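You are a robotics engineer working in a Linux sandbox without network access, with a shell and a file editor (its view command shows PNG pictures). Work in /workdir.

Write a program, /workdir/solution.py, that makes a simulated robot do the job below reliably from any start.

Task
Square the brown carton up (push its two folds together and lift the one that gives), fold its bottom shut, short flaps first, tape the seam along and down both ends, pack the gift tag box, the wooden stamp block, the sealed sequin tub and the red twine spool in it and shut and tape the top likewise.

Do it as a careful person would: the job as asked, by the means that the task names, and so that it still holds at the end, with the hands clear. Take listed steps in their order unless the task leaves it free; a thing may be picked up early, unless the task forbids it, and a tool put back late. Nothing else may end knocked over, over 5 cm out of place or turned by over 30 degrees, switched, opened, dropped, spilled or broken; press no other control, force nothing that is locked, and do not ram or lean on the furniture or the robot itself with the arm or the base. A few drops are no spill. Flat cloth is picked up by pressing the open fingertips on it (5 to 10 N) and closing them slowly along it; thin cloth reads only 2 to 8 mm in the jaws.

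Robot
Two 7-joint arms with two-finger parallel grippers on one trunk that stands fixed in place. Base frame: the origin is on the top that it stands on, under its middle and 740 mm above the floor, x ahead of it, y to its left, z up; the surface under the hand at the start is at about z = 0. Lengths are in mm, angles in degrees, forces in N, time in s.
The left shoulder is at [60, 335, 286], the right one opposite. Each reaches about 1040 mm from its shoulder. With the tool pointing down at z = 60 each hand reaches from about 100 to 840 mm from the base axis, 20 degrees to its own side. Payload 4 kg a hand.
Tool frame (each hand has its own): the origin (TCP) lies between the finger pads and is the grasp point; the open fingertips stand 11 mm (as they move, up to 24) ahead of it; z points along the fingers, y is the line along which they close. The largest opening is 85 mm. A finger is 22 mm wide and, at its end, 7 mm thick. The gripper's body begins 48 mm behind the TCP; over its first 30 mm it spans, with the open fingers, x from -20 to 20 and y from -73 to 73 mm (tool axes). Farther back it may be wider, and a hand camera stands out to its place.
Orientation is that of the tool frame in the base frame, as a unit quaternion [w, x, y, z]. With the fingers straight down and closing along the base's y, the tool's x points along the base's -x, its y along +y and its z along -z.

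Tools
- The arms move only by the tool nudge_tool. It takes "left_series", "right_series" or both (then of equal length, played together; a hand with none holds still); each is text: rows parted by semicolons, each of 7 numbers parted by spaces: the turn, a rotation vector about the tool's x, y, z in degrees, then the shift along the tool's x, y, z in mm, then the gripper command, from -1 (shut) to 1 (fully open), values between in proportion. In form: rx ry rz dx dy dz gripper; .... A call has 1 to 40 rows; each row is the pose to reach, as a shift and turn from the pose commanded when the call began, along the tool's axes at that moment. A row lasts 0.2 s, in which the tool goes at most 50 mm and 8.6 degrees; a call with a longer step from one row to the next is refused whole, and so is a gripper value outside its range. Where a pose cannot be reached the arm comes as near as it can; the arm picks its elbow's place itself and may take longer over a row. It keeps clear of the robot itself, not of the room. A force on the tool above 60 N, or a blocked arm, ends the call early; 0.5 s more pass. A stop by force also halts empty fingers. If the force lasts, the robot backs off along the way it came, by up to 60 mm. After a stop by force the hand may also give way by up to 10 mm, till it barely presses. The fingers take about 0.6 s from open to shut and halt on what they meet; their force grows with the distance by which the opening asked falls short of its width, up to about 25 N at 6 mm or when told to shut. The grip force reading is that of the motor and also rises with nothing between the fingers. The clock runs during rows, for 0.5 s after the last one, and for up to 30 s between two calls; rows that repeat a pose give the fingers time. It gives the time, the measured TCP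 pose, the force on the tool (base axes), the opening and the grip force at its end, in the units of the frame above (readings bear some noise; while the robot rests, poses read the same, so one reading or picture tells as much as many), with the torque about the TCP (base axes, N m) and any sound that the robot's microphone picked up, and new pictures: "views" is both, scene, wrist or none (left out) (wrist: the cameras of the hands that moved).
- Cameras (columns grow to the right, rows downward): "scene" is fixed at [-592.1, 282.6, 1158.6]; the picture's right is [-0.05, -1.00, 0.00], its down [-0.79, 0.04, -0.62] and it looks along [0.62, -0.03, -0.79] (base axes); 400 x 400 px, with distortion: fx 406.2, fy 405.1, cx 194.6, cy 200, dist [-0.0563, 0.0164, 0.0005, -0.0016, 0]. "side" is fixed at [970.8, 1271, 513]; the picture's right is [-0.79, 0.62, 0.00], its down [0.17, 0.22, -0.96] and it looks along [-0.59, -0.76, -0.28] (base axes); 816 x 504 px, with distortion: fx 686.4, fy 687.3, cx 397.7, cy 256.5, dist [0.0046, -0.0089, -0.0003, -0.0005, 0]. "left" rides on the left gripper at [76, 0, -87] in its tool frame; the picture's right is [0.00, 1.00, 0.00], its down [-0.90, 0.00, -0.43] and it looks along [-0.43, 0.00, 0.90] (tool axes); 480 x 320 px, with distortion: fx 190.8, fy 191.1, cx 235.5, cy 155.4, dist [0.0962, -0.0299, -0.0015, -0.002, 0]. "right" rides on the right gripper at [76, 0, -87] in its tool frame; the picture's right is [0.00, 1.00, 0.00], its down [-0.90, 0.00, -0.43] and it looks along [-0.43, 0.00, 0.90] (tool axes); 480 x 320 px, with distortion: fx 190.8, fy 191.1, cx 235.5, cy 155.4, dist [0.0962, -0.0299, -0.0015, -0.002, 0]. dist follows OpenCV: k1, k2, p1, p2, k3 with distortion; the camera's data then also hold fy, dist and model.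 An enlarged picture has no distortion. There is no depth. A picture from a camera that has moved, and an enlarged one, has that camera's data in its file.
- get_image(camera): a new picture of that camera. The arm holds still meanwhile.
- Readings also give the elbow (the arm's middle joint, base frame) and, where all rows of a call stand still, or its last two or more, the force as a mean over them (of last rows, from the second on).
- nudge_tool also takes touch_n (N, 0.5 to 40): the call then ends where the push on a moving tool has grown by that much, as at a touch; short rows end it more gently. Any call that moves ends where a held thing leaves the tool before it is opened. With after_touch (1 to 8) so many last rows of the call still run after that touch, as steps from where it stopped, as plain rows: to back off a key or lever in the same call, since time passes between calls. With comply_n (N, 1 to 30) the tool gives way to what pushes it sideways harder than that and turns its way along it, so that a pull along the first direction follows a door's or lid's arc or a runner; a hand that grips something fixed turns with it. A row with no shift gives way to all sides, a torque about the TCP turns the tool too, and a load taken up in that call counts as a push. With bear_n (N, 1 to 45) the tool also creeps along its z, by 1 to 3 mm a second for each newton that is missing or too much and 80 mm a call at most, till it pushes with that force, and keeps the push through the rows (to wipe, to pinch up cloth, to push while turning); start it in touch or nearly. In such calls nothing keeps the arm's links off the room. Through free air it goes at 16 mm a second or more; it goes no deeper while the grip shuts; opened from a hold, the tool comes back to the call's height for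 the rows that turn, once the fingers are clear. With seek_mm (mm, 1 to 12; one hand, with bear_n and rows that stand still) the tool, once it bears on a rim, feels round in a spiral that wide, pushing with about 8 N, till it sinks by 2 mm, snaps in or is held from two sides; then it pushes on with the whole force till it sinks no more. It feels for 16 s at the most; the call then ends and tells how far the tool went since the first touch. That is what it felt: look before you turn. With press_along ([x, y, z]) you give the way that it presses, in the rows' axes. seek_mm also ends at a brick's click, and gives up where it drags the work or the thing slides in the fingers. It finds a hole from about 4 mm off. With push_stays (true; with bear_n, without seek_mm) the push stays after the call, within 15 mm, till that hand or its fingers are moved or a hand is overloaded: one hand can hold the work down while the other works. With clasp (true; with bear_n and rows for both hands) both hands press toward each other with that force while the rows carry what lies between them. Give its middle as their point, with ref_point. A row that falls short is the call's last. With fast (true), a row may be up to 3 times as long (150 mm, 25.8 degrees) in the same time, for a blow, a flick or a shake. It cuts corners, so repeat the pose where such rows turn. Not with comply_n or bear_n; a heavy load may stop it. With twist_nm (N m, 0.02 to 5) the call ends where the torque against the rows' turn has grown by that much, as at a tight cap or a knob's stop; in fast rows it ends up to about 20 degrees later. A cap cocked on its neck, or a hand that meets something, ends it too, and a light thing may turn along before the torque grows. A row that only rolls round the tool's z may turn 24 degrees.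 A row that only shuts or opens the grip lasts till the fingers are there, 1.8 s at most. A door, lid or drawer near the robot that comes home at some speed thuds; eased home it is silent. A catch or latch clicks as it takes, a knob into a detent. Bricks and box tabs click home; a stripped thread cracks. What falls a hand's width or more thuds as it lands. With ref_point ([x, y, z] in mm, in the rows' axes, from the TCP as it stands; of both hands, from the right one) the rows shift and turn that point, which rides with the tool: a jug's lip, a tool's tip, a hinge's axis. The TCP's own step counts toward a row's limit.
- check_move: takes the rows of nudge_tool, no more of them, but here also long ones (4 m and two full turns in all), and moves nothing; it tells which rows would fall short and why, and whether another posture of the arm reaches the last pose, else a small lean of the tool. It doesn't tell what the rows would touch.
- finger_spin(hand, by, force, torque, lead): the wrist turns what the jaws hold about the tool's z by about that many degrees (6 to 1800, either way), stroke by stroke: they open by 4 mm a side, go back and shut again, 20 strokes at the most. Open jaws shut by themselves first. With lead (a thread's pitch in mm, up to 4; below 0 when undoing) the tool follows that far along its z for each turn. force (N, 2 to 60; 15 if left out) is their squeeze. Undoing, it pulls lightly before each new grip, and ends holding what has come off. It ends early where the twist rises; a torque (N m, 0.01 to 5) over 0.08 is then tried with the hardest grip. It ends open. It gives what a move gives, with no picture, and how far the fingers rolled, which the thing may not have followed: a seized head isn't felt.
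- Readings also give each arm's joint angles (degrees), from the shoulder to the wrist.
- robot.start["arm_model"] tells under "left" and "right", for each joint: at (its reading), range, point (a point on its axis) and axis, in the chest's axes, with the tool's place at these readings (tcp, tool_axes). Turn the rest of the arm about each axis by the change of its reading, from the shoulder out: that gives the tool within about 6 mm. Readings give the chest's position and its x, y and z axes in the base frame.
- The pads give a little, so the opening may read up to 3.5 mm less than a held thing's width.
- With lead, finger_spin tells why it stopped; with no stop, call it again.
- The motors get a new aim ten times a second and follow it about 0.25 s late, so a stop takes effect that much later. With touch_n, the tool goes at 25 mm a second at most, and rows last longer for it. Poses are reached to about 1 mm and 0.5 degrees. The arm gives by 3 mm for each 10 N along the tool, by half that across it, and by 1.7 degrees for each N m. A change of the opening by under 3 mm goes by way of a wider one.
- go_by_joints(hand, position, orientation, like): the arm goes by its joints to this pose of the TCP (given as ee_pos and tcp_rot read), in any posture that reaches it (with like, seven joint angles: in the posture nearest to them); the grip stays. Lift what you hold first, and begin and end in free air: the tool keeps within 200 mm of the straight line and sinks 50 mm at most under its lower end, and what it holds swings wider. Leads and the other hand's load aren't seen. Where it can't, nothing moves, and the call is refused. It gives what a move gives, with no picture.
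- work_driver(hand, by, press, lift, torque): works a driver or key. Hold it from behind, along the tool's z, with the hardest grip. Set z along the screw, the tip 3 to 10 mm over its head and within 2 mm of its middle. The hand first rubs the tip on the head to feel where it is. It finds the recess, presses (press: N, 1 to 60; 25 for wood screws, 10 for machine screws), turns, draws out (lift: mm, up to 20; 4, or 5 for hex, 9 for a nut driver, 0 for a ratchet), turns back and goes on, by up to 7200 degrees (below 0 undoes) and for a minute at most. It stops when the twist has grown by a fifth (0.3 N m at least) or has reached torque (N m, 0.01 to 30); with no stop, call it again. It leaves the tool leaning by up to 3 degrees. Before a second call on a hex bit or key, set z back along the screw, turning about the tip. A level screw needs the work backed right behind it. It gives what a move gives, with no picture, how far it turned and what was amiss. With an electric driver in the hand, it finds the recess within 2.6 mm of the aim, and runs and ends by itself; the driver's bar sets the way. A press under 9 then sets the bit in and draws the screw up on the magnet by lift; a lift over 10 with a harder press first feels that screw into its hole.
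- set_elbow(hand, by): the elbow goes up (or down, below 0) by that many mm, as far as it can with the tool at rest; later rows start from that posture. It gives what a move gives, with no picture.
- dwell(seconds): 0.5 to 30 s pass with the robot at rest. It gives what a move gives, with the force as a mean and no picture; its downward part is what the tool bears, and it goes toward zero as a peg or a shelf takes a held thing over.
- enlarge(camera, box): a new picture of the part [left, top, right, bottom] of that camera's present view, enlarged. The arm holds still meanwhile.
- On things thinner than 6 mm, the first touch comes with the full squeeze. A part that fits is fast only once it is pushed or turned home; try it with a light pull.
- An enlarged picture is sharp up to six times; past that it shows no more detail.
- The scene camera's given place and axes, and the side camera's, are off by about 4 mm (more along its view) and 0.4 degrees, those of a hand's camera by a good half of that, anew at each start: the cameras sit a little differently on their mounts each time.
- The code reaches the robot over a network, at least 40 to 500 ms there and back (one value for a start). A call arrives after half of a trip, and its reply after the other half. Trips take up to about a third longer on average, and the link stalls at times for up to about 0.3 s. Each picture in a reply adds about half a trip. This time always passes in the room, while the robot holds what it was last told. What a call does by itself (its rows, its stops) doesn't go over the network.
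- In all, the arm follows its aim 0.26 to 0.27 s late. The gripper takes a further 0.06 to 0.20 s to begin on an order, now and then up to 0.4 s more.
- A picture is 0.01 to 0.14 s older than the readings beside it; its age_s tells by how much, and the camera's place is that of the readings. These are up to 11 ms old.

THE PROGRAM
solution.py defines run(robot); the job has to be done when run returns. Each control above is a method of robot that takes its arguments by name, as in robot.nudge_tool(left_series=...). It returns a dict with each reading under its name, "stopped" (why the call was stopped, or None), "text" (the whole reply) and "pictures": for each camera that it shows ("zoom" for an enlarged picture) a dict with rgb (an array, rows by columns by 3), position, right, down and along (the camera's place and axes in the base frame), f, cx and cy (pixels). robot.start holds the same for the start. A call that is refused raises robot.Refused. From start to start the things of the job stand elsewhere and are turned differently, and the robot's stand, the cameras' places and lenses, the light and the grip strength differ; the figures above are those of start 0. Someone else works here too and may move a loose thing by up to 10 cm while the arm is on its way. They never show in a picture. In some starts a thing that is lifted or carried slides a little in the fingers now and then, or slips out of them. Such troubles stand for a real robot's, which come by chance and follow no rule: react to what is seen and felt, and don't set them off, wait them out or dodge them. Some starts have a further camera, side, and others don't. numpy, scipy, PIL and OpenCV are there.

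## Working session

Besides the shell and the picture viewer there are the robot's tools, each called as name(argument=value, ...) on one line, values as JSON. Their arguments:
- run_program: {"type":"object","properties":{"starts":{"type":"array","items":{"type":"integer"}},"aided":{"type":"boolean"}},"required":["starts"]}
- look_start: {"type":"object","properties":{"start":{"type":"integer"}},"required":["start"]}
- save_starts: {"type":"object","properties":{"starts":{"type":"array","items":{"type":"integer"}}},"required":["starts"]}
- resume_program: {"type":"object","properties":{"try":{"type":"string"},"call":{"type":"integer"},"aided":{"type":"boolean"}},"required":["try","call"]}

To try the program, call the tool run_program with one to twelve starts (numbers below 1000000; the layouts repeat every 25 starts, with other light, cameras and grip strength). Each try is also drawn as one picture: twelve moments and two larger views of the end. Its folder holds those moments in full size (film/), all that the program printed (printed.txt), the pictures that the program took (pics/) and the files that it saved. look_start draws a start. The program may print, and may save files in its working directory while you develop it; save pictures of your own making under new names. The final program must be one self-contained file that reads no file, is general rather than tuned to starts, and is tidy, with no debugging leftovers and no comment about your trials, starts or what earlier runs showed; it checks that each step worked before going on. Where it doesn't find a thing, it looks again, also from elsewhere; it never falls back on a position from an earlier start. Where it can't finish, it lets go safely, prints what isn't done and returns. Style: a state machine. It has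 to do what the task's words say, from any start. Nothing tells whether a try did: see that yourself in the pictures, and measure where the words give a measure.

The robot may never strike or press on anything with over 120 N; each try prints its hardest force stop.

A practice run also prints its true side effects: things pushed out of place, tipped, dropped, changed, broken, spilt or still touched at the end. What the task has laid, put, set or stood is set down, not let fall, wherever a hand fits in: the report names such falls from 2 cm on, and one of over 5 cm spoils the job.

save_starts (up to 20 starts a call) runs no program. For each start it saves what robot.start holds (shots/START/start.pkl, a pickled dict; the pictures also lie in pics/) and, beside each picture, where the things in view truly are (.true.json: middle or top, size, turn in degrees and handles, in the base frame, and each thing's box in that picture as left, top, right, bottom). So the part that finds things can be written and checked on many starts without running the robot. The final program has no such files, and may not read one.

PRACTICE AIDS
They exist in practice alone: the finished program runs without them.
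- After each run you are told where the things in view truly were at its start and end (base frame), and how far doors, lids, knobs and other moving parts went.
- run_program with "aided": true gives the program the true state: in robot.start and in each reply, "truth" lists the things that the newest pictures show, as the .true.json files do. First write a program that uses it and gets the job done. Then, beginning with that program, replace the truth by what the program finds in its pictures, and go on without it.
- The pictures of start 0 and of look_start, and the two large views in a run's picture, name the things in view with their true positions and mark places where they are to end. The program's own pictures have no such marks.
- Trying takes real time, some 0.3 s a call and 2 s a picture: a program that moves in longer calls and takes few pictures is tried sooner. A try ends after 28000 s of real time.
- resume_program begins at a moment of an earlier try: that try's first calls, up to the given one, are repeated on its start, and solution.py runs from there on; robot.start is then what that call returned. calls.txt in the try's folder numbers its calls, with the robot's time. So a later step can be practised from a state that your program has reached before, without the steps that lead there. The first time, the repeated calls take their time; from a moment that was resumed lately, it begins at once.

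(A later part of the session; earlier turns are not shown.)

```bash
cd /workdir && cat src/c_rig.py src/d_things.py
```

```text
# ---------------------------------------------------------------------------------------------- moving the arms

class Hand:
    """One arm and its gripper: what was last read, what was last asked for and what it carries."""

    def __init__(self, name, start):
        self.name, self.chain, self.eye = name, Chain(start, name), Eye()
        self.load, self.weight = None, 0.0
        self.read(start)
        self.pose, self.opening = self.measured, min(self.width, OPEN)
        if name in start['pictures']:
            self.eye.sight(start['pictures'][name], self.measured, self.width)

    def read(self, reply):
        w, x, y, z = reply[self.name + '_tcp_rot']
        self.measured = vec(*reply[self.name + '_ee_pos']), Rotation.from_quat([x, y, z, w]).as_matrix()
        self.force = vec(*reply[self.name + '_contact_force']) + UP * self.weight
        self.width = reply[self.name + '_width']
        self.q = vec(*reply[self.name + '_joint angles'])

    def shape(self, opening=None):
        balls = hand_balls(self.width if opening is None else opening)
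        return balls if self.load is None else np.r_[balls, self.load]

    def usual(self, q):
        """Which postures lie on the one side of the wrist or shoulder that this arm works on."""
        return q[:, 5] > -5 if self.name == 'left' else (q[:, 1] < 0) & (q[:, 2] < 0)


class Rig:
    """Both arms, moved by absolute poses. A pose is (position, orientation) or (position, orientation, opening)."""

    def __init__(self, robot):
        self.robot = robot
        self.left, self.right = Hand('left', robot.start), Hand('right', robot.start)
        self.scenery = {}
        self.heard = []
        self.rng = np.random.default_rng(0)

    def call(self, control, **arguments):
        try:
            reply = getattr(self.robot, control)(**arguments)
        except self.robot.Refused as refusal:
            raise NoWay(f'{control} was refused: {refusal}') from None
        if 'left_ee_pos' in reply:
            self.left.read(reply)
            self.right.read(reply)
        for sounds in re.findall(r'heard: (.*)', reply['text']):
            self.heard += re.findall(r'[a-z]+', sounds)
        return reply

    def wait(self, seconds):
        self.call('dwell', seconds=seconds)

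    def sight(self, hand):
        picture = self.call('get_image', camera=hand.name)['pictures'][hand.name]
        return hand.eye.sight(picture, hand.measured, hand.width)

    def move(self, paths, mm=45, deg=8, **options):
        """Takes each hand through its poses, in step and along straight lines. Tells whether a touch ended it."""
        while True:
            rows = self.rows(paths, mm, deg)
            total = len(next(iter(rows.values())))
            done, touched = self.play({hand: series[:40] for hand, series in rows.items()}, options)
            if touched or done == total:
                return touched
            paths = {hand: series[done:] for hand, series in rows.items()}

    def go(self, hand, *poses, **options):
        return self.move({hand: poses}, **options)

    def grip(self, hand, opening):
        self.go(hand, (*hand.pose, opening), (*hand.pose, opening))

    def elbow_to(self, hand, height):
        self.call('set_elbow', hand=hand.name, by=float(height - hand.chain.forward(hand.q)[2][0, 3, 2]))

    @staticmethod
    def rows(paths, mm, deg):
        rows = {hand: [(*hand.pose, hand.opening)] for hand in paths}
        for poses in zip(*paths.values()):
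            count = max(step_count(rows[hand][-1], pose, mm + 1e-6, deg + 1e-6) for hand, pose in zip(paths, poses))
            for series, pose in zip(rows.values(), poses):
                opening = pose[2] if len(pose) > 2 else series[-1][2]
                series += [(*step, opening) for step in steps(series[-1], pose, count)]
        return {hand: series[1:] for hand, series in rows.items()}

    def play(self, rows, options):
        """One call of the arms. Gives the number of rows that are done and whether a touch ended it."""
        def text(hand, row):
            position, orientation = hand.pose
            numbers = *turn_between(orientation, row[1]), *(row[0] - position) @ orientation, row[2] / OPEN * 2 - 1
            return ' '.join(f'{number:.3f}' for number in numbers)

        series = {hand.name + '_series': ';'.join(text(hand, row) for row in rows[hand]) for hand in rows}
        reply = self.call('nudge_tool', **series, **options)
        stop, done = reply['stopped'] or '', len(next(iter(rows.values())))
        stop_row = re.search(r'stopped in row (\d+)', stop)
        if stop_row:
            done = min(done, int(stop_row[1]))
        short = any(float(mm) > 6 or float(deg) > 4
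                    for mm, deg in re.findall(r'short by ([\d.]+) mm and ([\d.]+) deg', reply['text']))
        for hand in rows:
            *pose, hand.opening = rows[hand][done - 1]
            hand.pose = hand.measured if stop or short or norm(hand.force) < 2 else tuple(pose)
            if 'bear_n' in options and not stop:
                hand.pose = shifted(hand.measured, -GIVE * hand.force)
        if stop:
            self.left.pose, self.right.pose = self.left.measured, self.right.measured
        if 'held thing left' in stop:
            if any(hand.load is not None and hand.name + ' hand' in stop for hand in rows):
                raise Trouble('the load slipped out of the fingers')
        elif stop and 'as much as was asked' not in stop:
            raise Trouble(stop.split(';')[0])
        if short:
            raise NoWay('a pose is out of reach')
        return done, 'as much as was asked' in stop

    def other(self, hand):
        return self.right if hand is self.left else self.left

    def obstacles(self, hand, ignoring=()):
        """What the arm can meet. Where the hands work side by side, the 'other hand' alone may be ignored."""
        other = self.other(hand)
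        solids = [*TRUNK, other.chain.pedestal, *sum(self.scenery.values(), [])]
        if 'other arm' not in ignoring:
            (centres,), radii = other.chain.balls(other.q, other.shape())
            solids += [Balls(centres[:WRIST], radii[:WRIST], 'other arm'),
                       Balls(centres[WRIST:], radii[WRIST:], 'other arm', slice(2, WRIST)),
                       Balls(centres[WRIST:], radii[WRIST:], 'other hand', slice(WRIST, None))]
        return [solid for solid in solids if solid.name not in ignoring]

    def rate(self, hand, poses, ignoring=(), shape=None, like=None, later=()):
        """Postures at the first pose, best first, each with the room that it keeps while it follows the rest."""
        chain, obstacles = hand.chain, [*self.obstacles(hand, ('bench', *ignoring)), *later]
        if shape is None:
            shape = hand.shape(max((pose[2] for pose in poses if len(pose) > 2), default=None))
        q, there = chain.follow(poses[0], hand.q if like is None else like, 20)
        spread = chain.postures(poses[0]) if like is None else q[:0]
        first = q = np.r_[spread[hand.usual(spread)], q[there]]
        room = np.full(len(q), 50.0)
        for pose in track(poses):
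            if not len(q):
                break
            q, there = chain.follow(pose, q, 5)
            room = np.minimum.reduce([room, chain.clearance(q, shape, obstacles), chain.slack(q) * 2.5])
            alive = there & (room > -30)
            q, first, room = q[alive], first[alive], room[alive]
        order = np.argsort(.08 * norm(first - hand.q, axis=1) - room)
        return [(first[i], room[i]) for i in order]

    def best(self, hand, choices, enough=20, least=-15, **options):
        """The number of the first list of poses that leaves enough room, else of the one that leaves most."""
        most, found = least, None
        for number, poses in enumerate(choices):
            room = max((room for _, room in self.rate(hand, poses, **options)), default=-math.inf)
            if room >= enough:
                return number
            if room > most:
                most, found = room, number
        return found

    def choose(self, hand, choices, **options):
        number = self.best(hand, choices, **options)
        if number is None:
            raise NoWay(f'the {hand.name} hand cannot get there')
        return choices[number]

    def pair(self, paths, ignoring):
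        """A posture for each arm at its first pose, such that both can follow the rest in step and stay apart."""
        firsts, rooms, ways = [], [], []
        for hand, poses in paths.items():
            rated = self.rate(hand, poses, (*ignoring, 'other arm'))[:30]
            if not rated:
                raise NoWay(f'the {hand.name} hand cannot get there')
            q, room = map(np.array, zip(*rated))
            firsts.append(q)
            rooms.append(room)
            way = [q := hand.chain.follow(pose, q, 8)[0] for pose in poses]
            ways.append([hand.chain.balls(q, hand.shape()) for q in way[::len(way) // 8 + 1] + way[-1:]])
        room = np.minimum.outer(*rooms)
        for (centres, radii), (others, other_radii) in zip(*ways):
            gaps = norm(centres[:, None, :, None] - others[:, None], axis=-1) - np.add.outer(radii, other_radii)
            gaps[..., WRIST:, WRIST:] = math.inf
            room = np.minimum(room, gaps.min((2, 3)) - 15)
        costs = np.add.outer(*[.08 * norm(q - hand.q, axis=1) for hand, q in zip(paths, firsts)]) - room
        return [q[i] for q, i in zip(firsts, np.unravel_index(costs.argmin(), costs.shape))]

    def travel(self, hand, poses, **options):
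        """Takes the hand round all obstacles to the first pose, in a posture that suits the poses after it."""
        chain, obstacles, goals = hand.chain, self.obstacles(hand), []
        opening = poses[0][2] if len(poses[0]) > 2 else hand.opening
        shape = np.r_[hand.shape(), hand_balls(opening)[len(HAND_BALLS):]]
        rated = self.rate(hand, poses, **options)
        least = np.clip(max((room for _, room in rated), default=0) - 10, -12, 20)
        for goal, room in rated:
            if room >= least and all(np.abs(goal - other).max() > 25 for other in goals):
                goals.append(goal)
        extra = vec(*[10 * solid.name.startswith('other') for solid in obstacles], 0)
        for (most, attempts), goal in itertools.product(((22, 400), (14, 1000), (10, 4000)), goals[:4]):
            margins = np.minimum(most + extra, chain.gaps(np.array([hand.q, goal]), shape, obstacles).min((1, 2)) - 1)

            def spare(q):
                return (chain.gaps(q, shape, obstacles).min(2).T - margins).min(1)

            path = joint_path(hand.q, goal, lambda q: (spare(q) > 0) & (chain.forward(q)[0][:, 2] < 680),
                              chain.limits * .97, attempts, self.rng)
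            if path:
                return self.trace(hand, path, (*poses[0][:2], opening), lambda q: spare(q)[0] > -6)
        raise NoWay(f'no free way for the {hand.name} arm')

    def trace(self, hand, path, goal, safe):
        """Follows a path of postures by rows, and sets the elbow right wherever the rows would let it stray."""
        chain = hand.chain
        postures = np.concatenate([np.linspace(a, b, int(np.abs(b - a).max()) + 2)[1:] for a, b in zip(path, path[1:])])
        poses = [(*pose, goal[2]) for pose in zip(*chain.forward(postures)[:2])][:-1] + [goal]
        marks, last = [], hand.pose
        for i, pose in enumerate(poses):
            if i + 1 == len(poses) or step_count(last, poses[i + 1], 46, 8) > 1 or i - ([0] + marks)[-1] > 12:
                marks.append(i)
                last = pose
        while marks:
            q, count = hand.q, 0
            for i in marks:
                q, there = chain.follow(poses[i], q, 6)
                stray = np.abs(q - postures[i]).max()
                if count and (not there[0] or stray > 30 or stray > 5 and (chain.slack(q)[0] < 4 or not safe(q))):
                    break
                count += 1
            self.go(hand, *[poses[i] for i in marks[:count]], mm=49, deg=8.5)
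            i, marks = marks[count - 1], marks[count:]
            if np.abs(hand.q - postures[i]).max() > 6:
                x, y, z, w = Rotation.from_matrix(poses[i][1]).as_quat().tolist()
                self.call('go_by_joints', hand=hand.name, position=poses[i][0].tolist(), orientation=[w, x, y, z],
                          like=postures[i].tolist())
                hand.pose = hand.measured


# ---------------------------------------------------------------------------------------------- the things
# Bench, leaflet and carton share one convention: x runs along the bench toward the left arm, y toward its front.

BENCH = (-1280, 0), (-780, 0)           # from the left end of its front edge
BENCH_PARTS = (-250, -200), (-640, -220), (-1020, -90), (-250, -520), (-1020, -480)
LEAFLET, LEAFLET_SLOPE = ((-210, 210), (-96, 96)), 60
TRAY = (-100, 100), (-140, 140)
TRAY_RIM, TRAY_FLOOR = 10, 4
FLAT = (-260, 110), (-125.5, 125.5)     # from the middle of the wall that stays on the bench
LONG_WALL, SHORT_WALL, FLAP = 220, 150, 75
HALF_LENGTH, HALF_WIDTH = 112, 77       # from the carton's middle to the hinges of its flaps
SHORT_HINGE, LONG_HINGE, LID = 48, 52, 52   # heights over the middle of the walls
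OPEN_END = 127
# For each way that the carton stands: the height of its walls' middle, and how far it reaches in y and z.
STANCES = {'tube': (78, (-OPEN_END, OPEN_END), 158), 'bottom up': (OPEN_END, (-79, 79), 2 * OPEN_END),
           'on its side': (78, (-LID, OPEN_END), 158), 'upright': (LID, (-79, 79), LID + OPEN_END)}
SHUTTING = {'bottom up': 'bottom', 'upright': 'top'}
FLAP_RESTS = (0, 81), (0, 81), (0, 53, 90), (0, 53, 90)     # as made, folded and sprung back, taped down
STANDING = (-HALF_LENGTH - 3, HALF_LENGTH + 3), (-HALF_WIDTH - 2, HALF_WIDTH + 2)
FLOOR = 8

# The tape gun's frame: the origin is on the handle, x points to the nose and z up as it lies.
GUN, GUN_HEIGHT = ((-55, 252), (-47, 82)), 29
GUN_BALLS = vec([-40, 0, 0, 20], [-10, 0, 0, 20], [190, -10, 0, 35], [235, -28, 0, 32],
                *[[133 + 26 * cos(angle), 27 + 26 * sin(angle), 0, 33] for angle in range(0, 360, 72)])
ROLLER, ROLLER_RADIUS = vec(238, -33, 0), 11
HANDLE = 21
GUN_GRIP = vec(30, 0, 2), leaning(vec(-1, 0, 0), 50, camera=vec(1, 0, 0))
GUN_IN_HAND = np.c_[(GUN_BALLS[:, :3] - GUN_GRIP[0]) @ GUN_GRIP[1], GUN_BALLS[:, 3]]
GUN_WEIGHT = 4.3


class Item:
    """A thing to pack: its size and looks, its place along the carton and what it stands on there, and how it is held.

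    The hand leans by `lean` toward the carton's middle and grips at `hold`: so far along its length and so high.
    """

    def __init__(self, name, size, colour, round_, place, support, lean, hold):
        self.name, self.size, self.colour, self.round = name, size, colour, round_
        self.place, self.support, self.lean, self.hold = place, support, lean, vec(hold[0], 0, hold[1])
        self.symmetry = 0 if round_ else 90 if size[0] == size[1] else 180

    def grip(self, spot, base):
        """The pose of the hand that holds it when it stands at that spot and height."""
        return spot.place(self.hold) + UP * base, leaning(spot.x, self.lean)

    def in_hand(self):
        """Balls that wrap it, in the frame of the hand that holds it."""
        length, width, height = self.size
        centres = vec(*[(x, 0, height / 2) for x in ((width - length) / 2, (length - width) / 2)]) - self.hold
        return np.c_[centres @ leaning(vec(1, 0, 0), self.lean), [36, 36]]


ITEMS = [Item('gift tag box', (110, 54, 32), 'teal', False, 50, 0, 15, (15, 31)),
         Item('wooden stamp block', (52, 52, 24), 'wood', False, 58, 32, 15, (0, 25)),
         Item('sealed sequin tub', (44, 44, 50), 'pink', True, -82, 0, 21, (0, 38)),
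         Item('red twine spool', (45, 45, 60), 'red', True, -32, 0, 10, (0, 44))]

STEPS = {'square': 'squaring the carton up', 'bottom': 'shutting and taping its bottom',
         **{item.name: f'packing the {item.name}' for item in ITEMS},
         'top': 'shutting and taping its top', 'tidy': 'putting the tape gun and the tray back'}


def room_solids(bench):
    (end, _), (back, _) = BENCH
    return [bench.block((end, 1000), (back, 0), (-200, 0), 'bench'),
            bench.block((end - 500, 1000), (back - 500, back), (-800, 2000), 'wall'),
            bench.block((end - 500, end + 5), (back, 2000), (-800, 2000), 'wall'),
            bench.block((end, 50), (back, back + 250), (730, 1100), 'shelf')]


def leaflet_solids(leaflet):
    foot, top = leaflet.at(y=96), leaflet.at(y=96 - 306 * cos(LEAFLET_SLOPE), z=306 * sin(LEAFLET_SLOPE))
    board = Block((foot + top) / 2, vec(210, 4, norm(top - foot) / 2), axes(top - foot, leaflet.x), 'leaflet')
    return [board, leaflet.block((-135, 135), (-96, 26), (0, 120), 'leaflet'),
            leaflet.block(*LEAFLET, (0, 3), 'leaflet')]


def carton_solids(carton, stance):
    _, ys, top = STANCES[stance]
    return [carton.block((-HALF_LENGTH - 3, HALF_LENGTH + 3), ys, (0, top), 'carton')]


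def item_solids(item, spot):
    length, width, height = item.size
    return [spot.block((-length / 2, length / 2), (-width / 2, width / 2), (0, TRAY_FLOOR + height), item.name)]


def gun_solids(gun):
    return [Balls(gun.place(GUN_BALLS[:, :3]) + UP * GUN_HEIGHT, GUN_BALLS[:, 3], 'gun')]
```

```bash
cd /workdir && cat src/e_vision.py
```

```text
# ---------------------------------------------------------------------------------------------- seeing
# A thing is found by laying the outline of its model over the edges in a picture. A model is a list of convex
# parts, back to front, each with its colour and its corners in the thing's own frame.

# Hue and saturation. 'bare' is whatever is not wood, and 'line' stands for a thin dark line.
COLOURS = {'card': (60, .33), 'print': (60, .16), 'wood': (63, .24), 'tape': (57, .6), 'teal': (-151, .5),
           'pink': (-2, .3), 'red': (25, .7), 'bare': (60, .2)}


class Sight:
    """A picture freed of distortion and colour cast."""

    def __init__(self, picture):
        self.position = vec(*picture['position'])
        self.axes = vec(picture['right'], picture['down'], picture['along']).T
        self.focal, self.centre = vec(picture['f'], picture.get('fy', picture['f'])), vec(picture['cx'], picture['cy'])
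        rgb = picture['rgb'].astype(np.float32)
        if picture.get('dist') is not None:
            lens = np.r_[np.c_[np.diag(self.focal), self.centre], [UP]]
            maps = cv2.initUndistortRectifyMap(lens, vec(*picture['dist']), None, lens, rgb.shape[1::-1], cv2.CV_32FC1)
            rgb = cv2.remap(rgb, *maps, cv2.INTER_LINEAR, borderMode=cv2.BORDER_REPLICATE)
        pixels = rgb[::4, ::4].reshape(-1, 3)
        pixels = pixels[(pixels.mean(1) > pixels.mean() * .8) & (pixels.max(1) < 252)]
        spread = np.ptp(pixels, axis=1) / pixels.mean(1)
        self.rgb = rgb / np.median(pixels[spread < np.percentile(spread, 15) + .1], 0)
        red, green, blue = np.moveaxis(cv2.GaussianBlur(self.rgb, (0, 0), .6), 2, 0)
        self.light = (red + green + blue) / 3
        self.chroma = np.dstack([red - green, (red + green) / 2 - blue]) / (self.light[..., None] + .12)
        black = ((self.light < .42) & (norm(self.chroma, axis=2) < .13)).astype(np.uint8)
        black = cv2.morphologyEx(black, cv2.MORPH_OPEN, np.ones((7, 7)))
        self.clear = 1 - cv2.dilate(black, np.ones((9, 9))).astype(np.float32)     # not hidden by the robot

    def pixels(self, points):
        local = (points - self.position) @ self.axes
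        return self.centre + self.focal * local[..., :2] / np.maximum(local[..., 2:], 1)

    def on_level(self, pixels, height):
        rays = np.c_[(pixels - self.centre) / self.focal, np.ones(len(pixels))] @ self.axes.T
        return self.position + rays * (height - self.position[2]) / rays[:, 2:]

    def tint(self, colour):
        """How much of that colour each pixel has, from 0 to 1."""
        if colour == 'line':
            around = cv2.morphologyEx(self.light, cv2.MORPH_CLOSE, np.ones((7, 7)))
            plain = cv2.dilate(norm(self.chroma, axis=2), np.ones((3, 3))) < .15
            return np.clip((1 - self.light / (around + 1e-3)) * 7, 0, 1) * plain
        hue, saturation = COLOURS[colour]
        along, across = self.chroma @ heading(hue)[:2], np.abs(self.chroma @ heading(hue + 90)[:2])
        share = np.clip((along - 1.5 * across) / saturation, 0, 1).astype(np.float32)
        return 1 - share if colour == 'bare' else share

    def edges(self, colour, blur):
        """For each pixel, the step out of that colour across and down, and the strength of a line."""
        soft = cv2.GaussianBlur(self.tint(colour), (0, 0), blur)
        down, across = np.gradient(soft * -2.5 * math.hypot(blur, 1))
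        ridge = (soft - cv2.GaussianBlur(soft, (0, 0), 2 * blur + 2)) * math.hypot(blur, 1.5)
        layers = (0 * soft, 0 * soft, ridge) if colour == 'line' else (across, down, 0 * soft)
        return np.dstack(layers) * self.clear[..., None]

    @staticmethod
    def sample(image, pixels):
        """The image at a table of pixels; 0 outside it."""
        return cv2.remap(image, np.clip(pixels, -9, 9e3).astype(np.float32), None, cv2.INTER_LINEAR)

    def share(self, colour, points):
        """The mean tint at those of the points that are in view, or None if few are."""
        pixels = self.pixels(points)[None]
        clear = self.sample(self.clear, pixels) > .9
        return self.sample(self.tint(colour), pixels)[clear].mean() if clear.mean() > .5 else None


class Eye:
    """A hand's camera. It sits a little off its given place, and the open fingertips in its pictures tell by how much."""

    EDGES = vec([[10.6, 43.2, 9.6], [10.6, 46.5, 9.6], [0, 0, 1]], [[9, 42.5, 9.6], [-9, 42.5, 9.6], [0, -.7, 0]],
                [[-11.4, 42.5, 7], [-11.4, 42.5, -18], [0, -.7, 0]])        # of a pad: from, to, outward

    def __init__(self):
        self.slips = []

    def sight(self, picture, pose, opening):
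        sight = Sight(picture)
        if opening > OPEN - 1.5 and len(self.slips) < 9:
            self.gauge(sight, pose)
        if self.slips:
            sight.position += pose[1] @ np.median(self.slips, 0)
        return sight

    def gauge(self, sight, pose):
        first, last, outward = np.r_[self.EDGES, self.EDGES * [1, -1, 1]].transpose(1, 0, 2)
        sides, slip = [(np.linspace(first, last, 8) + side * outward).reshape(-1, 3) for side in (1, -1)], np.zeros(3)
        for reach in (9, 1.5):
            slips = slip + vec(*itertools.product(np.linspace(-reach, reach, 19), repeat=3))
            outside, inside = (sight.sample(sight.light, sight.pixels(pose[0] + (side - slips[:, None]) @ pose[1].T))
                               for side in sides)
            contrast = np.maximum(outside - inside, 0).reshape(len(slips), 8, 6).mean(1)
            best = np.sqrt(contrast).sum(1).argmax()
            slip = slips[best]
        if contrast[best].min() > .16:
            self.slips.append(slip)


class Outline:
    """Points along the edges that a model shows from the camera's place."""

    def __init__(self, sight, parts, spot, spacing):
        corners = [spot.place(points) for _, points in parts]
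        pixels = [sight.pixels(points).astype(np.float32) for points in corners]
        hulls = [cv2.convexHull(points, returnPoints=False)[:, 0] for points in pixels]
        starts, rows = np.cumsum([0] + [len(points) for points in corners]), []
        for part, (points, ring) in enumerate(zip(pixels, hulls)):
            for a, b in zip(ring, np.roll(ring, -1)):
                span = points[b] - points[a]
                count = min(40, round(norm(span) / spacing + .2))
                rows += [(part, starts[part] + a, starts[part] + b, (i + .5) / count, *unit((span[1], -span[0])))
                         for i in range(count)]
        rows = vec(*rows).reshape(-1, 6)
        self.ends, self.along, self.normals = rows[:, 1:3].astype(int), rows[:, 3:4], rows[:, 4:]
        owner, colours = rows[:, 0].astype(int), np.array([colour for colour, _ in parts])
        outside = sight.pixels(self.points(parts, spot)) + 1.5 * self.normals
        shown = np.ones(len(rows), bool)
        for part, (points, ring) in enumerate(zip(pixels, hulls)):
            spans = np.roll(points[ring], -1, 0) - points[ring]
            inside = ((outside[:, None] - points[ring]) * spans[:, ::-1] * [1, -1]).sum(2).max(1) < 0
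            shown &= ~(inside & (owner != part) & ((owner < part) | (colours[owner] == colours[part])))
        self.ends, self.along, self.normals = self.ends[shown], self.along[shown], self.normals[shown]
        self.colours = colours[owner[shown]]

    def points(self, parts, spot):
        corners = spot.place(np.concatenate([points for _, points in parts]))
        return corners[self.ends[:, 0]] * (1 - self.along) + corners[self.ends[:, 1]] * self.along

    def strength(self, edges, pixels):
        """How well the picture's edges agree with the outline's points when these lie at a table of pixels."""
        strength = np.zeros(pixels.shape[:2], np.float32)
        for colour, image in edges.items():
            own = self.colours == colour
            if own.any():
                weights = np.c_[self.normals[own], np.ones(own.sum())].astype(np.float32)
                strength[:, own] = np.einsum('ijk,jk->ij', Sight.sample(image, pixels[:, own]), weights)
        return strength


def search(sight, parts, guess, reach, turn, blur=2.5):
    """The likeliest places of a model within so many mm and degrees of a guess."""
    edges = {colour: sight.edges(colour, blur) for colour in {colour for colour, _ in parts}}
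    corners = np.concatenate([points for _, points in parts])
    step = max(1.3 * blur * norm(guess.place(corners.mean(0)) - sight.position) / sight.focal[0], reach / 55)
    grid = np.array(list(itertools.product(*[np.arange(-int(reach / step), int(reach / step) + 1) * step] * 2, [0])))
    grid = grid[norm(grid, axis=1) <= reach]
    turns = math.ceil(math.radians(turn) * norm(corners[:, :2], axis=1).max() / step / 1.5)
    found = []
    for yaw in guess.yaw + np.linspace(-turn, turn, 2 * min(turns, 30) + 1):
        spot = Spot(guess.centre, yaw)
        outline = Outline(sight, parts, spot, 4 * blur)
        strength = outline.strength(edges, sight.pixels(outline.points(parts, spot) + grid[:, None]))
        scores = strength.sum(1) * (1 - .15 * norm(grid, axis=1) / reach)
        found.append((scores.max(), Spot(guess.centre + grid[scores.argmax()], yaw)))
    places = []
    for _, spot in sorted(found, key=lambda entry: -entry[0]):
        if not any(spot.near(other, 3 * step, 15) for other in places):
            places.append(spot)
    return places[:3]


class Match:
    """A model drawn onto the edges near a first place. Its shape may change by about the slack of each value."""

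    def __init__(self, sight, model, spot, shape=(), slack=()):
        edges = {colour: sight.edges(colour, 1) for colour in {colour for colour, _ in model(*shape)}}
        values = first = vec(*spot.centre[:2], spot.yaw, *shape)
        prior = np.diag(1 / vec(40, 40, 20, *slack) ** 2)

        def pixels(values):
            return sight.pixels(outline.points(model(*values[3:]), Spot(values[:2], values[2])))

        for window in (7, 5, 4, 3, 2, 2):
            outline = Outline(sight, model(*values[3:]), Spot(values[:2], values[2]), 4)
            now, offsets = pixels(values), np.arange(-2 * window, 2 * window + .1, .25)
            strength = outline.strength(edges, now + offsets[:, None, None] * outline.normals)
            best = (strength * np.exp(-(offsets[:, None] / window) ** 2 / 3)).argmax(0)
            near = strength * (np.abs(offsets[:, None] - offsets[best]) < 1.6)
            misses = offsets[near.argmax(0)]
            weights = np.clip(near.max(0) * 5 - 1, 0, 1) / (1 + (2 * misses / window) ** 2) ** 2
            rates = np.array([((pixels(values + change) - now) * outline.normals).sum(1) / .1
                              for change in np.eye(len(values)) * .1])
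            known = (rates * weights) @ rates.T / 4 + prior
            values = values + np.linalg.solve(known, (rates * weights) @ misses / 4 + prior @ (first - values))
        agree = (np.abs(misses) < 1.8) & (near.max(0) > .25)
        self.spot, self.shape, self.count = Spot(values[:2], values[2]), values[3:], agree.sum()
        self.share = self.count / max((sight.sample(sight.clear, now[None]) > .9).sum(), 1)
        self.doubt = np.sqrt(np.diag(np.linalg.inv(known)))
        self.worth = self.count * self.share


def matches(sight, model, guess, reach=130, turn=36, shape=(), slack=(), blur=2.5):
    return [Match(sight, model, spot, shape, slack) for spot in search(sight, model(*shape), guess, reach, turn, blur)]


def best_of(candidates, share=.6, doubt=2.0):
    """The best match, if it is good enough: that share of its edges is seen, and they fix its place."""
    best = max(candidates, key=lambda found: found.worth, default=None)
    return best if best and best.share >= share and best.doubt[:2].max() < doubt else None


def patches(sight, colour, height, least, most):
    """The middles of the patches of a colour that cover so many square mm if they lie at that height."""
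    mask = (sight.tint(colour) * sight.clear > .55).astype(np.uint8)
    _, _, stats, pixels = cv2.connectedComponentsWithStats(mask)
    points = sight.on_level(pixels, height)
    depths = (points - sight.position) @ sight.axes[:, 2]
    areas = stats[:, cv2.CC_STAT_AREA] * (depths / sight.focal[0]) ** 2
    return [points[i] for i in np.argsort(-areas) if i and least < areas[i] < most and 0 < depths[i] < 900][:3]


def box(xs, ys, zs):
    return vec(*itertools.product(xs, ys, zs))


def drum(x, y, radius, *zs):
    return vec(*[vec(x, y, z) + heading(angle) * radius for z in zs for angle in range(0, 360, 20)])


def bench_model():
    return [('bare', box((-900, 0), (-700, 0), [0]))]


def leaflet_model():
    """The drawings on the leaflet's board."""
    def carton(low, high):
        return (-45, high), (-15, high + 21), (45, high), (45, low), (15, low - 22), (-45, low)

    rows = ([((-44, 238), (40, 205), (40, 146), (-44, 178)), carton(169, 241), carton(181, 241), carton(185, 240)],
            [carton(48, 97), carton(57, 87), carton(57, 87), ((-44, 97), (46, 97), (46, 32), (-44, 32))])
    return [('print', vec(*[(148 - 100 * column - x, LEAFLET[1][1] - up * cos(LEAFLET_SLOPE), up * sin(LEAFLET_SLOPE))
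                            for x, up in drawing])) for row in rows for column, drawing in enumerate(row)]


def sleeve_model(opened):
    """The carton lying on a long wall, opened from flat by that angle."""
    wall = box((-LONG_WALL / 2, LONG_WALL / 2), FLAT[1], [2])
    return [('card', np.r_[wall, wall + vec(-SHORT_WALL * cos(opened), 0, SHORT_WALL * sin(opened) + 5)])]


def tray_model():
    corners = [vec(x * (TRAY[0][1] - 11), y * (TRAY[1][1] - 11), 6) for x in (1, -1) for y in (1, -1)]
    return [('line', np.concatenate([corner + drum(0, 0, 10, 0)[::3] for corner in corners]))]


def gun_model():
    return [('teal', box((-58, 69), (-9, 12), (15, 43))), ('tape', drum(128, 28, 53, 5, 53)),
            ('teal', drum(128, 28, 37, 55))]


def item_model(item, base=TRAY_FLOOR):
    length, width, height = item.size
    if item.colour == 'red':
        return [('red', drum(0, 0, width / 2 - 2, base + 3, base + height)), ('card', drum(0, 0, width / 2, base + height))]
    if item.round:
        return [(item.colour, drum(0, 0, width / 2, base, base + height))]
    return [(item.colour, box((-length / 2, length / 2), (-width / 2, width / 2), (base, base + height)))]


def carton_model(stance, flaps, rolled=0.0, middle=None):
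    """The carton in that stance and rolled on by an angle, its left, right, front and back flaps folded in by so much."""
    def flap(hinge, inward, half, angle):
        edge = hinge + FLAP * (inward * sin(angle) + UP * cos(angle))
        outer, along = 2 * (UP * sin(angle) - inward * cos(angle)), half * vec(-inward[1], inward[0], 0)
        return vec(*[end + along * way + outer * face for end in (hinge, edge) for way in (1, -1) for face in (1, -1)])

    low = -OPEN_END if stance in ('tube', 'bottom up') else -LID
    parts = [box((-HALF_LENGTH - 1, HALF_LENGTH + 1), (-HALF_WIDTH - 1, HALF_WIDTH + 1), (low, LID))]
    for side, short, long in zip((1, -1), flaps[:2], flaps[2:]):
        parts += [flap(vec(side * (HALF_LENGTH - 1), 0, SHORT_HINGE), vec(-side, 0, 0), SHORT_WALL / 2 - 2, short),
                  flap(vec(0, side * (HALF_WIDTH - 1), LONG_HINGE), vec(0, -side, 0), LONG_WALL / 2, long)]
    turn = rot((1, 0, 0), rolled - 90 * (stance in ('tube', 'on its side')))
    return [('card', part @ turn.T + UP * (middle or STANCES[stance][0])) for part in parts]


def find_bench(sight, feet):
    """The bench, by its front edge and its left end. The robot's feet stand on it."""
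    found = matches(sight, bench_model, Spot(sight.position, bearing(feet[0] - feet[1]) - 20), 520, 55, blur=3.5)
    return best_of((match for match in found if match.count > 36 and match.doubt[:2].max() < 4
                    and match.spot.local(feet)[:, :2].max() < -30), 0, 4)


def find_leaflet(sight, guess, reach=130):
    return best_of(matches(sight, leaflet_model, guess, reach, blur=2), .5)


def find_sleeve(sight, guess, reach=130, angles=(0,)):
    """The carton lying on a long wall, opened by about one of the angles."""
    return best_of((match for angle in angles for match in
                    matches(sight, sleeve_model, guess, reach, shape=[angle], slack=[3 + 9 * (angle > 0)])), .55)


def find_tray(sight, guess=None):
    """The tray near a guess, or else round the things on it."""
    if guess:
        return best_of(matches(sight, tray_model, guess, blur=2), .45)
    points = [point for colour in ('pink', 'teal') for point in patches(sight, colour, 45, 600, 7000)[:1]]
    return best_of((match for point in points for match in matches(sight, tray_model, Spot(point, 0), 140, 90, blur=2)), .45)


def find_gun(sight, guess=None, share=.6):
    """The tape gun near a guess, or else by any patch of its colour."""
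    return guess and best_of(matches(sight, gun_model, guess)) or best_of(
        (match for point in patches(sight, 'teal', 50, 1200, 7000)
         for match in matches(sight, gun_model, Spot(point, 0), 150, 180)), share)


def find_item(sight, item, guess, reach=130, base=TRAY_FLOOR):
    return best_of(matches(sight, lambda: item_model(item, base), guess, reach, item.symmetry / 2, blur=1.5), .5, 3)


def find_carton(sight, guess, stance, flaps):
    """The squared carton in that stance. Each flap is tried at every angle where it can come to rest."""
    def model(*flaps):
        return carton_model(stance, flaps)

    def slack(flaps):
        return [3 if angle in (0, 90) else 9 for angle in flaps]

    found = best_of(matches(sight, model, guess, shape=flaps, slack=slack(flaps)), .35, 4)
    if found and stance in SHUTTING:
        for index, angle in ((index, angle) for index, rests in enumerate(FLAP_RESTS) for angle in rests):
            if angle != flaps[index]:
                others = (*flaps[:index], angle, *flaps[index + 1:])
                other = Match(sight, model, found.spot, others, slack(others))
                if other.share > found.share + .05:
                    found, flaps = other, others
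    return found if found and found.share > .55 else None


def find_tilt(sight, spot, height, stance):
    """By how much the carton between the hands is rolled past that stance; 0 if the picture does not tell."""
    def model(rolled, middle):
        return carton_model(stance, (0,) * 4, rolled, middle)

    found = best_of((Match(sight, model, spot, (rolled, height), (10, 10)) for rolled in range(-16, 17, 8)), .65, 4)
    return found.shape[0] if found else 0


def taped(sight, points, aside):
    """Whether a strip runs through the points whose colour differs from that of the card to either side of it."""
    middle, *sides = (sight.sample(sight.chroma, sight.pixels(points + by)[None])[0] for by in (0, aside, -aside))
    return (np.minimum(*[norm(middle - side, axis=1) for side in sides]) > .07).mean() > .7
```

```bash
cd /workdir && cat src/f_moves.py; cat src/a_geom.py
```

```text
# ---------------------------------------------------------------------------------------------- poses for each step

STATION = Spot((314, 280), 45)          # where both arms reach all sides of the carton
HANDOVER = Spot((170, -180), -90)       # where both arms can take the tape gun
EASY_REACH = 520
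FOLD_PAST = 135                         # card springs back, so each crease is folded further than it is to stay
SHORT_FLAP_PAST = {'bottom up': 138, 'upright': 117}
BITE = 7                                # how far the hands press in on the folds
SPIN = 156                              # the hands' spin that rolls the carton by about a quarter turn
ROLL_HEIGHT = 168
ROLL_DRIFT = vec(0, -8, -12)            # how far the carton moves off the fingertips while it rolls on them
TAIL = 48                               # how far the tape goes down each end wall
# Postures of the left arm from which the whole stroke of the tape gun can be made.
STROKE_POSTURES = vec([-1, -72, -50, 125, -28, 66, -164], [-10, -80, -40, 125, -37, 74, -150],
                      [-20, -88, -30, 125, -43, 85, -138])
STROKE_ELBOW = 606                      # the height of its elbow that leads on from the middle of the stroke


def view_from(target, distance, side, lean=0):
    """The pose from which the hand's camera looks down on target, past the open fingers, from that side."""
    orientation = leaning(heading(side), lean)
    camera = target + distance * (UP * cos(lean + 14) + heading(side) * sin(lean + 14))
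    return camera - orientation @ HAND_CAMERA, orientation, OPEN


def grip_pose(spot, point, turn, opening):
    """The fingertips straight down at a point of a thing that is slid along the bench."""
    return fingertips_at(spot.at(*point), leaning(heading(spot.yaw + turn), 0), opening)


def fold_poses(flat, opened, tipped, slid, bite=0.0):
    """Both hands at the folds of a carton that is opened, tipped up on its middle crease and slid by so much."""
    crease = flat.at(slid - LONG_WALL / 2, z=2)
    left = crease + LONG_WALL * (flat.x * cos(tipped) + UP * sin(tipped))
    right = crease + SHORT_WALL * (-flat.x * cos(opened - tipped) + UP * sin(opened - tipped))
    poses = []
    for fold, out, lean in ((left, flat.x, np.interp(opened, [45, 120], [0, 30])), (right, -flat.x, tipped * .4)):
        orientation = leaning(out, lean, camera=flat.x)
        across = out * cos(lean) - UP * sin(lean)
        overlap = np.interp(fold[2], [2, 12, 110], [-22 * sin(lean), 0, 8])
        poses.append(fingertips_at(fold + across * 11 - out * bite + orientation[:, 2] * overlap, orientation, 42))
    return poses


def clasp_pose(carton, side, height, spin, gap):
    """One hand's fingertips on the middle of its end wall, the hand spun about its own axis."""
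    orientation = leaning(carton.x * side, 35) @ rot(UP, -side * spin)
    return fingertips_at(carton.at(side * (HALF_LENGTH + 1 + gap), z=height), orientation, normal=carton.x * side)


def on_flap(hinge, inward, angle, radius):
    """A point on the outside of a flap that is folded in by that angle, and the flap's normal."""
    normal = UP * sin(angle) - inward * cos(angle)
    return hinge + radius * (inward * sin(angle) + UP * cos(angle)) + 2 * normal, normal


def flap_pose(hinge, inward, angle, radius, orientation):
    point, normal = on_flap(hinge, inward, angle, radius)
    return fingertips_at(point, orientation, normal=normal)


def short_flap_poses(carton, middle, side, spin, last):
    """One hand folding the short flap at its own end past level, as it springs back."""
    hinge, out = carton.at(side * HALF_LENGTH, 0, middle + SHORT_HINGE), carton.x * side
    orientation = leaning(out, 30) @ rot(UP, spin)
    return [flap_pose(hinge, -out, angle, 52, orientation) for angle in sweep(-22, last)]


def astride_pose(carton, middle, height):
    """The left hand's open fingertips over the ends of both short flaps, leaving room for the back flap."""
    return fingertips_at(carton.at(0, 33, middle + SHORT_HINGE + height), leaning(-carton.y, 8, camera=carton.y), OPEN)


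def long_flap_poses(carton, middle, side, x, orientation, first, last):
    """One hand folding the front (side 1) or the back (side -1) long flap."""
    hinge = carton.at(x, side * HALF_WIDTH, middle + LONG_HINGE)
    return [flap_pose(hinge, -side * carton.y, angle, 54, orientation) for angle in sweep(first, last)]


def edge_poses(carton, middle, side, x, orientation, first, last):
    """The ends of the shut fingers on a long flap's edge, drawing it along. Their push keeps the carton in place."""
    hinge = carton.at(x, side * HALF_WIDTH, middle + LONG_HINGE)
    return [fingertips_at(hinge + FLAP * (UP * cos(angle) - side * carton.y * sin(angle)), orientation)
            for angle in sweep(first, last, 4)]


def seam_pose(carton, height, opening):
    """The right hand's fingertips either side of the seam, near the end that the tape gun comes to last."""
    orientation = leaning(heading(carton.yaw - 110), 20, camera=heading(carton.yaw - 150))
    return fingertips_at(carton.at(48, 0, height + 5.5), orientation, opening)


def aside_pose(carton, height, lean, turn):
    """The right hand's fingertips on the back flap, out of the tape gun's way, its camera turned from the back."""
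    orientation = leaning(-carton.y, lean, camera=heading(carton.yaw - 90 - turn))
    return fingertips_at(carton.at(48, -56, height), orientation, normal=UP)


def gun_grip_pose(gun):
    return gun.place(GUN_GRIP[0]) + UP * GUN_HEIGHT, gun.axes @ GUN_GRIP[1]


def gun_lifts(gun):
    """Ways up from the bench for the hand with the gun: straight, or first out from under what stands over it."""
    grip = gun_grip_pose(gun)
    return [[shifted(grip, gun.x * x + gun.y * y + UP * z) for x, y, z in ((0, 0, 0), (0, 0, 15), (*out, 25), (*out, 160))]
            for out in ((0, 0), (0, -30), (-50, 0), (-30, -50), (0, 30))]


def roller_pose(carton, x, z, lean, tilt):
    """The hand's pose with the gun's roller there over the seam, its handle leaning forward and tilted back."""
    gun = rot(carton.x, tilt) @ axes(carton.y, -UP * cos(lean) - carton.x * sin(lean))
    return carton.at(x, 0, z) + gun @ (GUN_GRIP[0] - ROLLER), gun @ GUN_GRIP[1]


def stroke_poses(carton, lid, tilt):
    """The first half of the tape gun's stroke: up the near end wall and along the seam."""
    wall, top = HALF_LENGTH + ROLLER_RADIUS, lid + ROLLER_RADIUS
    points = ((-wall - 30, lid, -30), (-wall, lid - TAIL, -30), (-wall, top, -24), (-104, top, -19), (-85, top, -15),
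              (-65, top, -10), (0, top, 0))
    return [roller_pose(carton, *point, tilt) for point in points]


def packing_poses(carton, item):
    """The hand's way with an item: over the carton, down its middle, over the item's place and down on it."""
    bottom = FLOOR + item.support
    stops = (.6, OPEN_END + LID + 30), (.6, 80), (1, bottom + 20), (1, bottom)
    return [item.grip(carton.moved(item.place * share, turn=180 * (item.place > 0)), base) for share, base in stops]


def leaflet_grips(leaflet):
    """Ways to pinch the leaflet's board, at its top edge or at a side edge."""
    slope = UP * sin(LEAFLET_SLOPE) - leaflet.y * cos(LEAFLET_SLOPE)
    edges = (0, 300, 0), (180, 300, -40), (-180, 300, 30), (204, 170, 80), (204, 230, 85), (-204, 170, -80)
    return [(leaflet.at(x, LEAFLET[1][1]) + slope * up, axes(-slope * cos(turn) - leaflet.x * sin(turn), across))
            for x, up, turn in edges for across in np.outer((1, -1), leaflet.x * cos(turn) - slope * sin(turn))]


def leaflet_place(home):
    """Where the leaflet is to stand: at home, or eased back by the finger's width or two that the carton needs."""
    def gap(spot):
        return apart(STATION.outline(*STANDING), spot.outline(*LEAFLET))

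    spots = [Spot(home.centre - STATION.y * back, home.yaw + turn) for back in range(0, 31, 3) for turn in range(-12, 13, 2)]
    return home if gap(home) > 5 else max(spots, key=lambda spot: min(gap(spot), 22) - .4 * abs(spot.yaw - home.yaw)
                                          - .2 * norm(spot.centre - home.centre))


class Floor:
    """Finds room on the bench, and ways along it, for the things that are slid about."""

    def __init__(self, bench, leaflet, bases):
        self.bench, self.leaflet = bench, leaflet.outline(*LEAFLET)
        self.left_base = bases[0]
        self.posts = [disc(centre, 52) for centre in (*bases, vec(0, 0))]

    def room(self, outline, others=(), overhang=0):
        """The gap that an outline keeps to the leaflet, the robot's feet, the bench's edges and the others."""
        inside = self.bench.local(np.c_[outline, np.zeros(len(outline))])[:, :2]
        edges = min(overhang - inside.max(), (inside - [BENCH[0][0], BENCH[1][0]]).min())
        if edges < -20:
            return edges
        return min(edges, *[apart(outline, other) for other in (self.leaflet, *self.posts, *others)])

    def flat_place(self):
        """Where the flat carton has room to open."""
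        def worth(spot):
            away = .03 * norm(spot.centre - STATION.centre) + .3 * abs(spot.yaw - STATION.yaw)
            return min(self.room(spot.outline(*FLAT), overhang=30), 14) - away

        return max((STATION.moved(x, y, turn) for x in (0, 20, *range(120, 211, 15)) for y in range(0, 101, 4)
                    for turn in (0, 4, -4, 8, -8)), key=worth)

    def nearest_free(self, shape, home, others):
        """The place nearest to home that keeps clear of the others and within reach of the left arm."""
        def cost(spot):
            stretch = max(0, norm(spot.centre - self.left_base) - EASY_REACH)
            return norm(spot.centre - home.centre) + 2.5 * abs(spot.yaw - home.yaw) + stretch

        shifts = range(-440, 441, 20)
        spots = [Spot(home.centre + self.bench.x * x + self.bench.y * y, home.yaw + turn)
                 for x in shifts for y in shifts for turn in (0, 15, -15, 30, -30, 45, -45)]
        enough, best = min(10, self.room(home.outline(*shape), overhang=25)), (-math.inf, None)
        for spot in sorted(spots, key=cost):
            room = self.room(spot.outline(*shape), others, overhang=25)
            if room >= enough:
                return spot
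            if room > best[0] + 2:
                best = room, spot
        return best[1]

    def way(self, shape, start, goal, others):
        """Places that lead smoothly from start to goal, past the leaflet and the others."""
        others = [self.leaflet, *others]
        needs = [min(14, *[apart(end.outline(*shape), other) for end in (start, goal)]) for other in others]
        aside, count = heading(bearing(goal.centre - start.centre) + 90), int(norm(goal.centre - start.centre) / 50) + 2
        costs, ways, last = np.zeros(1), [[start]], start.outline(*shape)[None]
        for share in np.arange(1, count + 1) / count:
            straight = start.toward(goal, share)
            spots = [goal] if share == 1 else [Spot(straight.centre + aside * by, straight.yaw + turn)
                                               for by in range(-150, 151, 10) for turn in range(-30, 31, 10)]
            outlines = np.array([spot.outline(*shape) for spot in spots])
            lack = [sum(max(0, need - apart(outline, other)) for other, need in zip(others, needs))
                    for outline in outlines]
            totals = costs + ((outlines[:, None] - last) ** 2).sum((2, 3)) / 2000
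            ways = [ways[before] + [spot] for before, spot in zip(totals.argmin(1), spots)]
            costs, last = totals.min(1) + lack, outlines
        return ways[0]

    def parking(self, tray, flat):
        """Where the tray is out of the way of all that is done with the carton."""
        flat_place = self.flat_place()
        core = (FLAT[0][0] + 15, FLAT[0][1]), (FLAT[1][0] + 15, FLAT[1][1] - 15)
        camera = np.clip(flat_place.local(STATION.at(280))[0], 190, 225)
        work = [hull(np.r_[flat.outline(*core), flat_place.outline(*core)]), flat_place.outline(*FLAT),
                flat_place.outline((0, 150), (-130, 130)), flat_place.outline((0, camera), (-30, 30)),
                STATION.outline((-150, 150), (-90, 140))]
        return self.nearest_free(TRAY, tray, work)
"""Squares a flat carton up, shuts and tapes its bottom, packs four things in it and shuts and tapes its top.

The job is a state machine (class Job). Each state looks first, acts, checks what came of it and names the
next state. Lengths are in mm, angles in degrees, forces in N; places are in the robot's base frame.
"""
import collections
import itertools
import math
import re

import cv2
import numpy as np
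from scipy.spatial.transform import Rotation


class Trouble(Exception):
    """A step did not go as it should."""


class NoWay(Trouble):
    """An arm cannot get to where it is wanted."""


# ---------------------------------------------------------------------------------------------- geometry

UP = np.array([0.0, 0.0, 1.0])
norm = np.linalg.norm


def vec(*values):
    return np.array(values, float)


def unit(v):
    return np.asarray(v, float) / norm(v)


def sin(degrees):
    return math.sin(math.radians(degrees))


def cos(degrees):
    return math.cos(math.radians(degrees))


def wrap(degrees, period=360):
    return (degrees + period / 2) % period - period / 2


def heading(degrees):
    return vec(cos(degrees), sin(degrees), 0)


def bearing(v):
    return math.degrees(math.atan2(v[1], v[0]))


def rot(axis, degrees):
    return Rotation.from_rotvec(unit(axis) * degrees, degrees=True).as_matrix()


def turn_between(a, b):
    """The rotation vector, in a's axes, that takes orientation a to b."""
    return Rotation.from_matrix(a.T @ b).as_rotvec(degrees=True)


def axes(z, x):
    """The orientation with this z axis whose x axis is nearest to x."""
    z = unit(z)
    x = unit(x - z * (x @ z))
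    return np.column_stack([x, np.cross(z, x), z])


def leaning(toward, angle, camera=None):
    """Fingers down, the hand leaning toward a level direction, its camera on that side or on the one given."""
    return axes(-UP * cos(angle) - toward * sin(angle), toward if camera is None else camera)


def step_count(a, b, mm, deg):
    return max(1, math.ceil(max(norm(b[0] - a[0]) / mm, norm(turn_between(a[1], b[1])) / deg)))


def steps(a, b, count):
    """So many even steps from pose a, which is left out, to pose b."""
    turn = turn_between(a[1], b[1])
    return [(a[0] + (b[0] - a[0]) * t, a[1] @ Rotation.from_rotvec(turn * t, degrees=True).as_matrix())
            for t in np.arange(1, count + 1) / count]


def track(poses):
    """The poses with steps between them."""
    return [poses[0]] + [step for a, b in zip(poses, poses[1:]) for step in steps(a, b, step_count(a, b, 45, 15))]


def sweep(first, last, step=6):
    return np.linspace(first, last, int(abs(last - first) / step) + 2)


def shifted(pose, by):
    return (pose[0] + by, *pose[1:])


class Spot:
    """A place on the bench with a heading; x points along the heading and y to its left."""

    def __init__(self, centre, yaw):
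        self.centre = vec(centre[0], centre[1], 0)
        self.yaw = float(yaw)
        self.x, self.y = heading(yaw), heading(yaw + 90)
        self.axes = np.column_stack([self.x, self.y, UP])

    def at(self, x=0.0, y=0.0, z=0.0):
        return self.centre + self.x * x + self.y * y + UP * z

    def place(self, points):
        return self.centre + np.asarray(points, float) @ self.axes.T

    def local(self, points):
        return (points - self.centre) @ self.axes

    def moved(self, x=0.0, y=0.0, turn=0.0):
        return Spot(self.at(x, y), self.yaw + turn)

    def near(self, other, mm, deg=360):
        return norm(self.centre - other.centre) <= mm and abs(wrap(self.yaw - other.yaw)) <= deg

    def toward(self, other, share):
        return Spot(self.centre + (other.centre - self.centre) * share, self.yaw + wrap(other.yaw - self.yaw) * share)

    def along_with(self, before, rider):
        """Where a rider comes to lie when its carrier moves from before to here."""
        return Spot(self.place(before.local(rider.centre)), rider.yaw + self.yaw - before.yaw)

    def outline(self, xs, ys):
        return self.place([[xs[0], ys[0], 0], [xs[1], ys[0], 0], [xs[1], ys[1], 0], [xs[0], ys[1], 0]])[:, :2]

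    def block(self, xs, ys, zs, name):
        middle = self.at(np.mean(xs), np.mean(ys), np.mean(zs))
        return Block(middle, vec(np.ptp(xs), np.ptp(ys), np.ptp(zs)) / 2, self.axes, name)


class Solid:
    """An obstacle. It gives its distance from points, and tells which of the balls round an arm it can meet."""

    meets = slice(2, None)


class Block(Solid):
    def __init__(self, centre, half, orientation, name):
        self.centre, self.half, self.orientation, self.name = centre, half, orientation, name

    def distance(self, points):
        beyond = np.abs((points - self.centre) @ self.orientation) - self.half
        return norm(np.maximum(beyond, 0), axis=-1) + np.minimum(beyond.max(-1), 0)


class Rod(Solid):
    def __init__(self, a, b, radius, name):
        self.a, self.span, self.radius, self.name = vec(*a), vec(*b) - a, radius, name

    def distance(self, points):
        offset = points - self.a
        along = np.clip(offset @ self.span / (self.span @ self.span), 0, 1)
        return norm(offset - along[..., None] * self.span, axis=-1) - self.radius


class Balls(Solid):
    def __init__(self, centres, radii, name, meets=Solid.meets):
        self.centres, self.radii, self.name, self.meets = centres, radii, name, meets

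    def distance(self, points):
        square = (points ** 2).sum(-1)[..., None] - 2 * points @ self.centres.T + (self.centres ** 2).sum(-1)
        return (np.sqrt(np.maximum(square, 0)) - self.radii).min(-1)


def disc(centre, radius):
    return np.array([centre[:2] + heading(angle)[:2] * radius for angle in range(0, 360, 30)])


def hull(points):
    return cv2.convexHull(np.asarray(points, np.float32))[:, 0].astype(float)


def apart(a, b):
    """The gap between two convex outlines; below 0 where they overlap."""
    edges = np.r_[a - np.roll(a, 1, 0), b - np.roll(b, 1, 0)]
    normals = edges[:, ::-1] * [1, -1] / norm(edges, axis=1, keepdims=True)
    a, b = a @ normals.T, b @ normals.T
    return np.maximum(a.min(0) - b.max(0), b.min(0) - a.max(0)).max()
```

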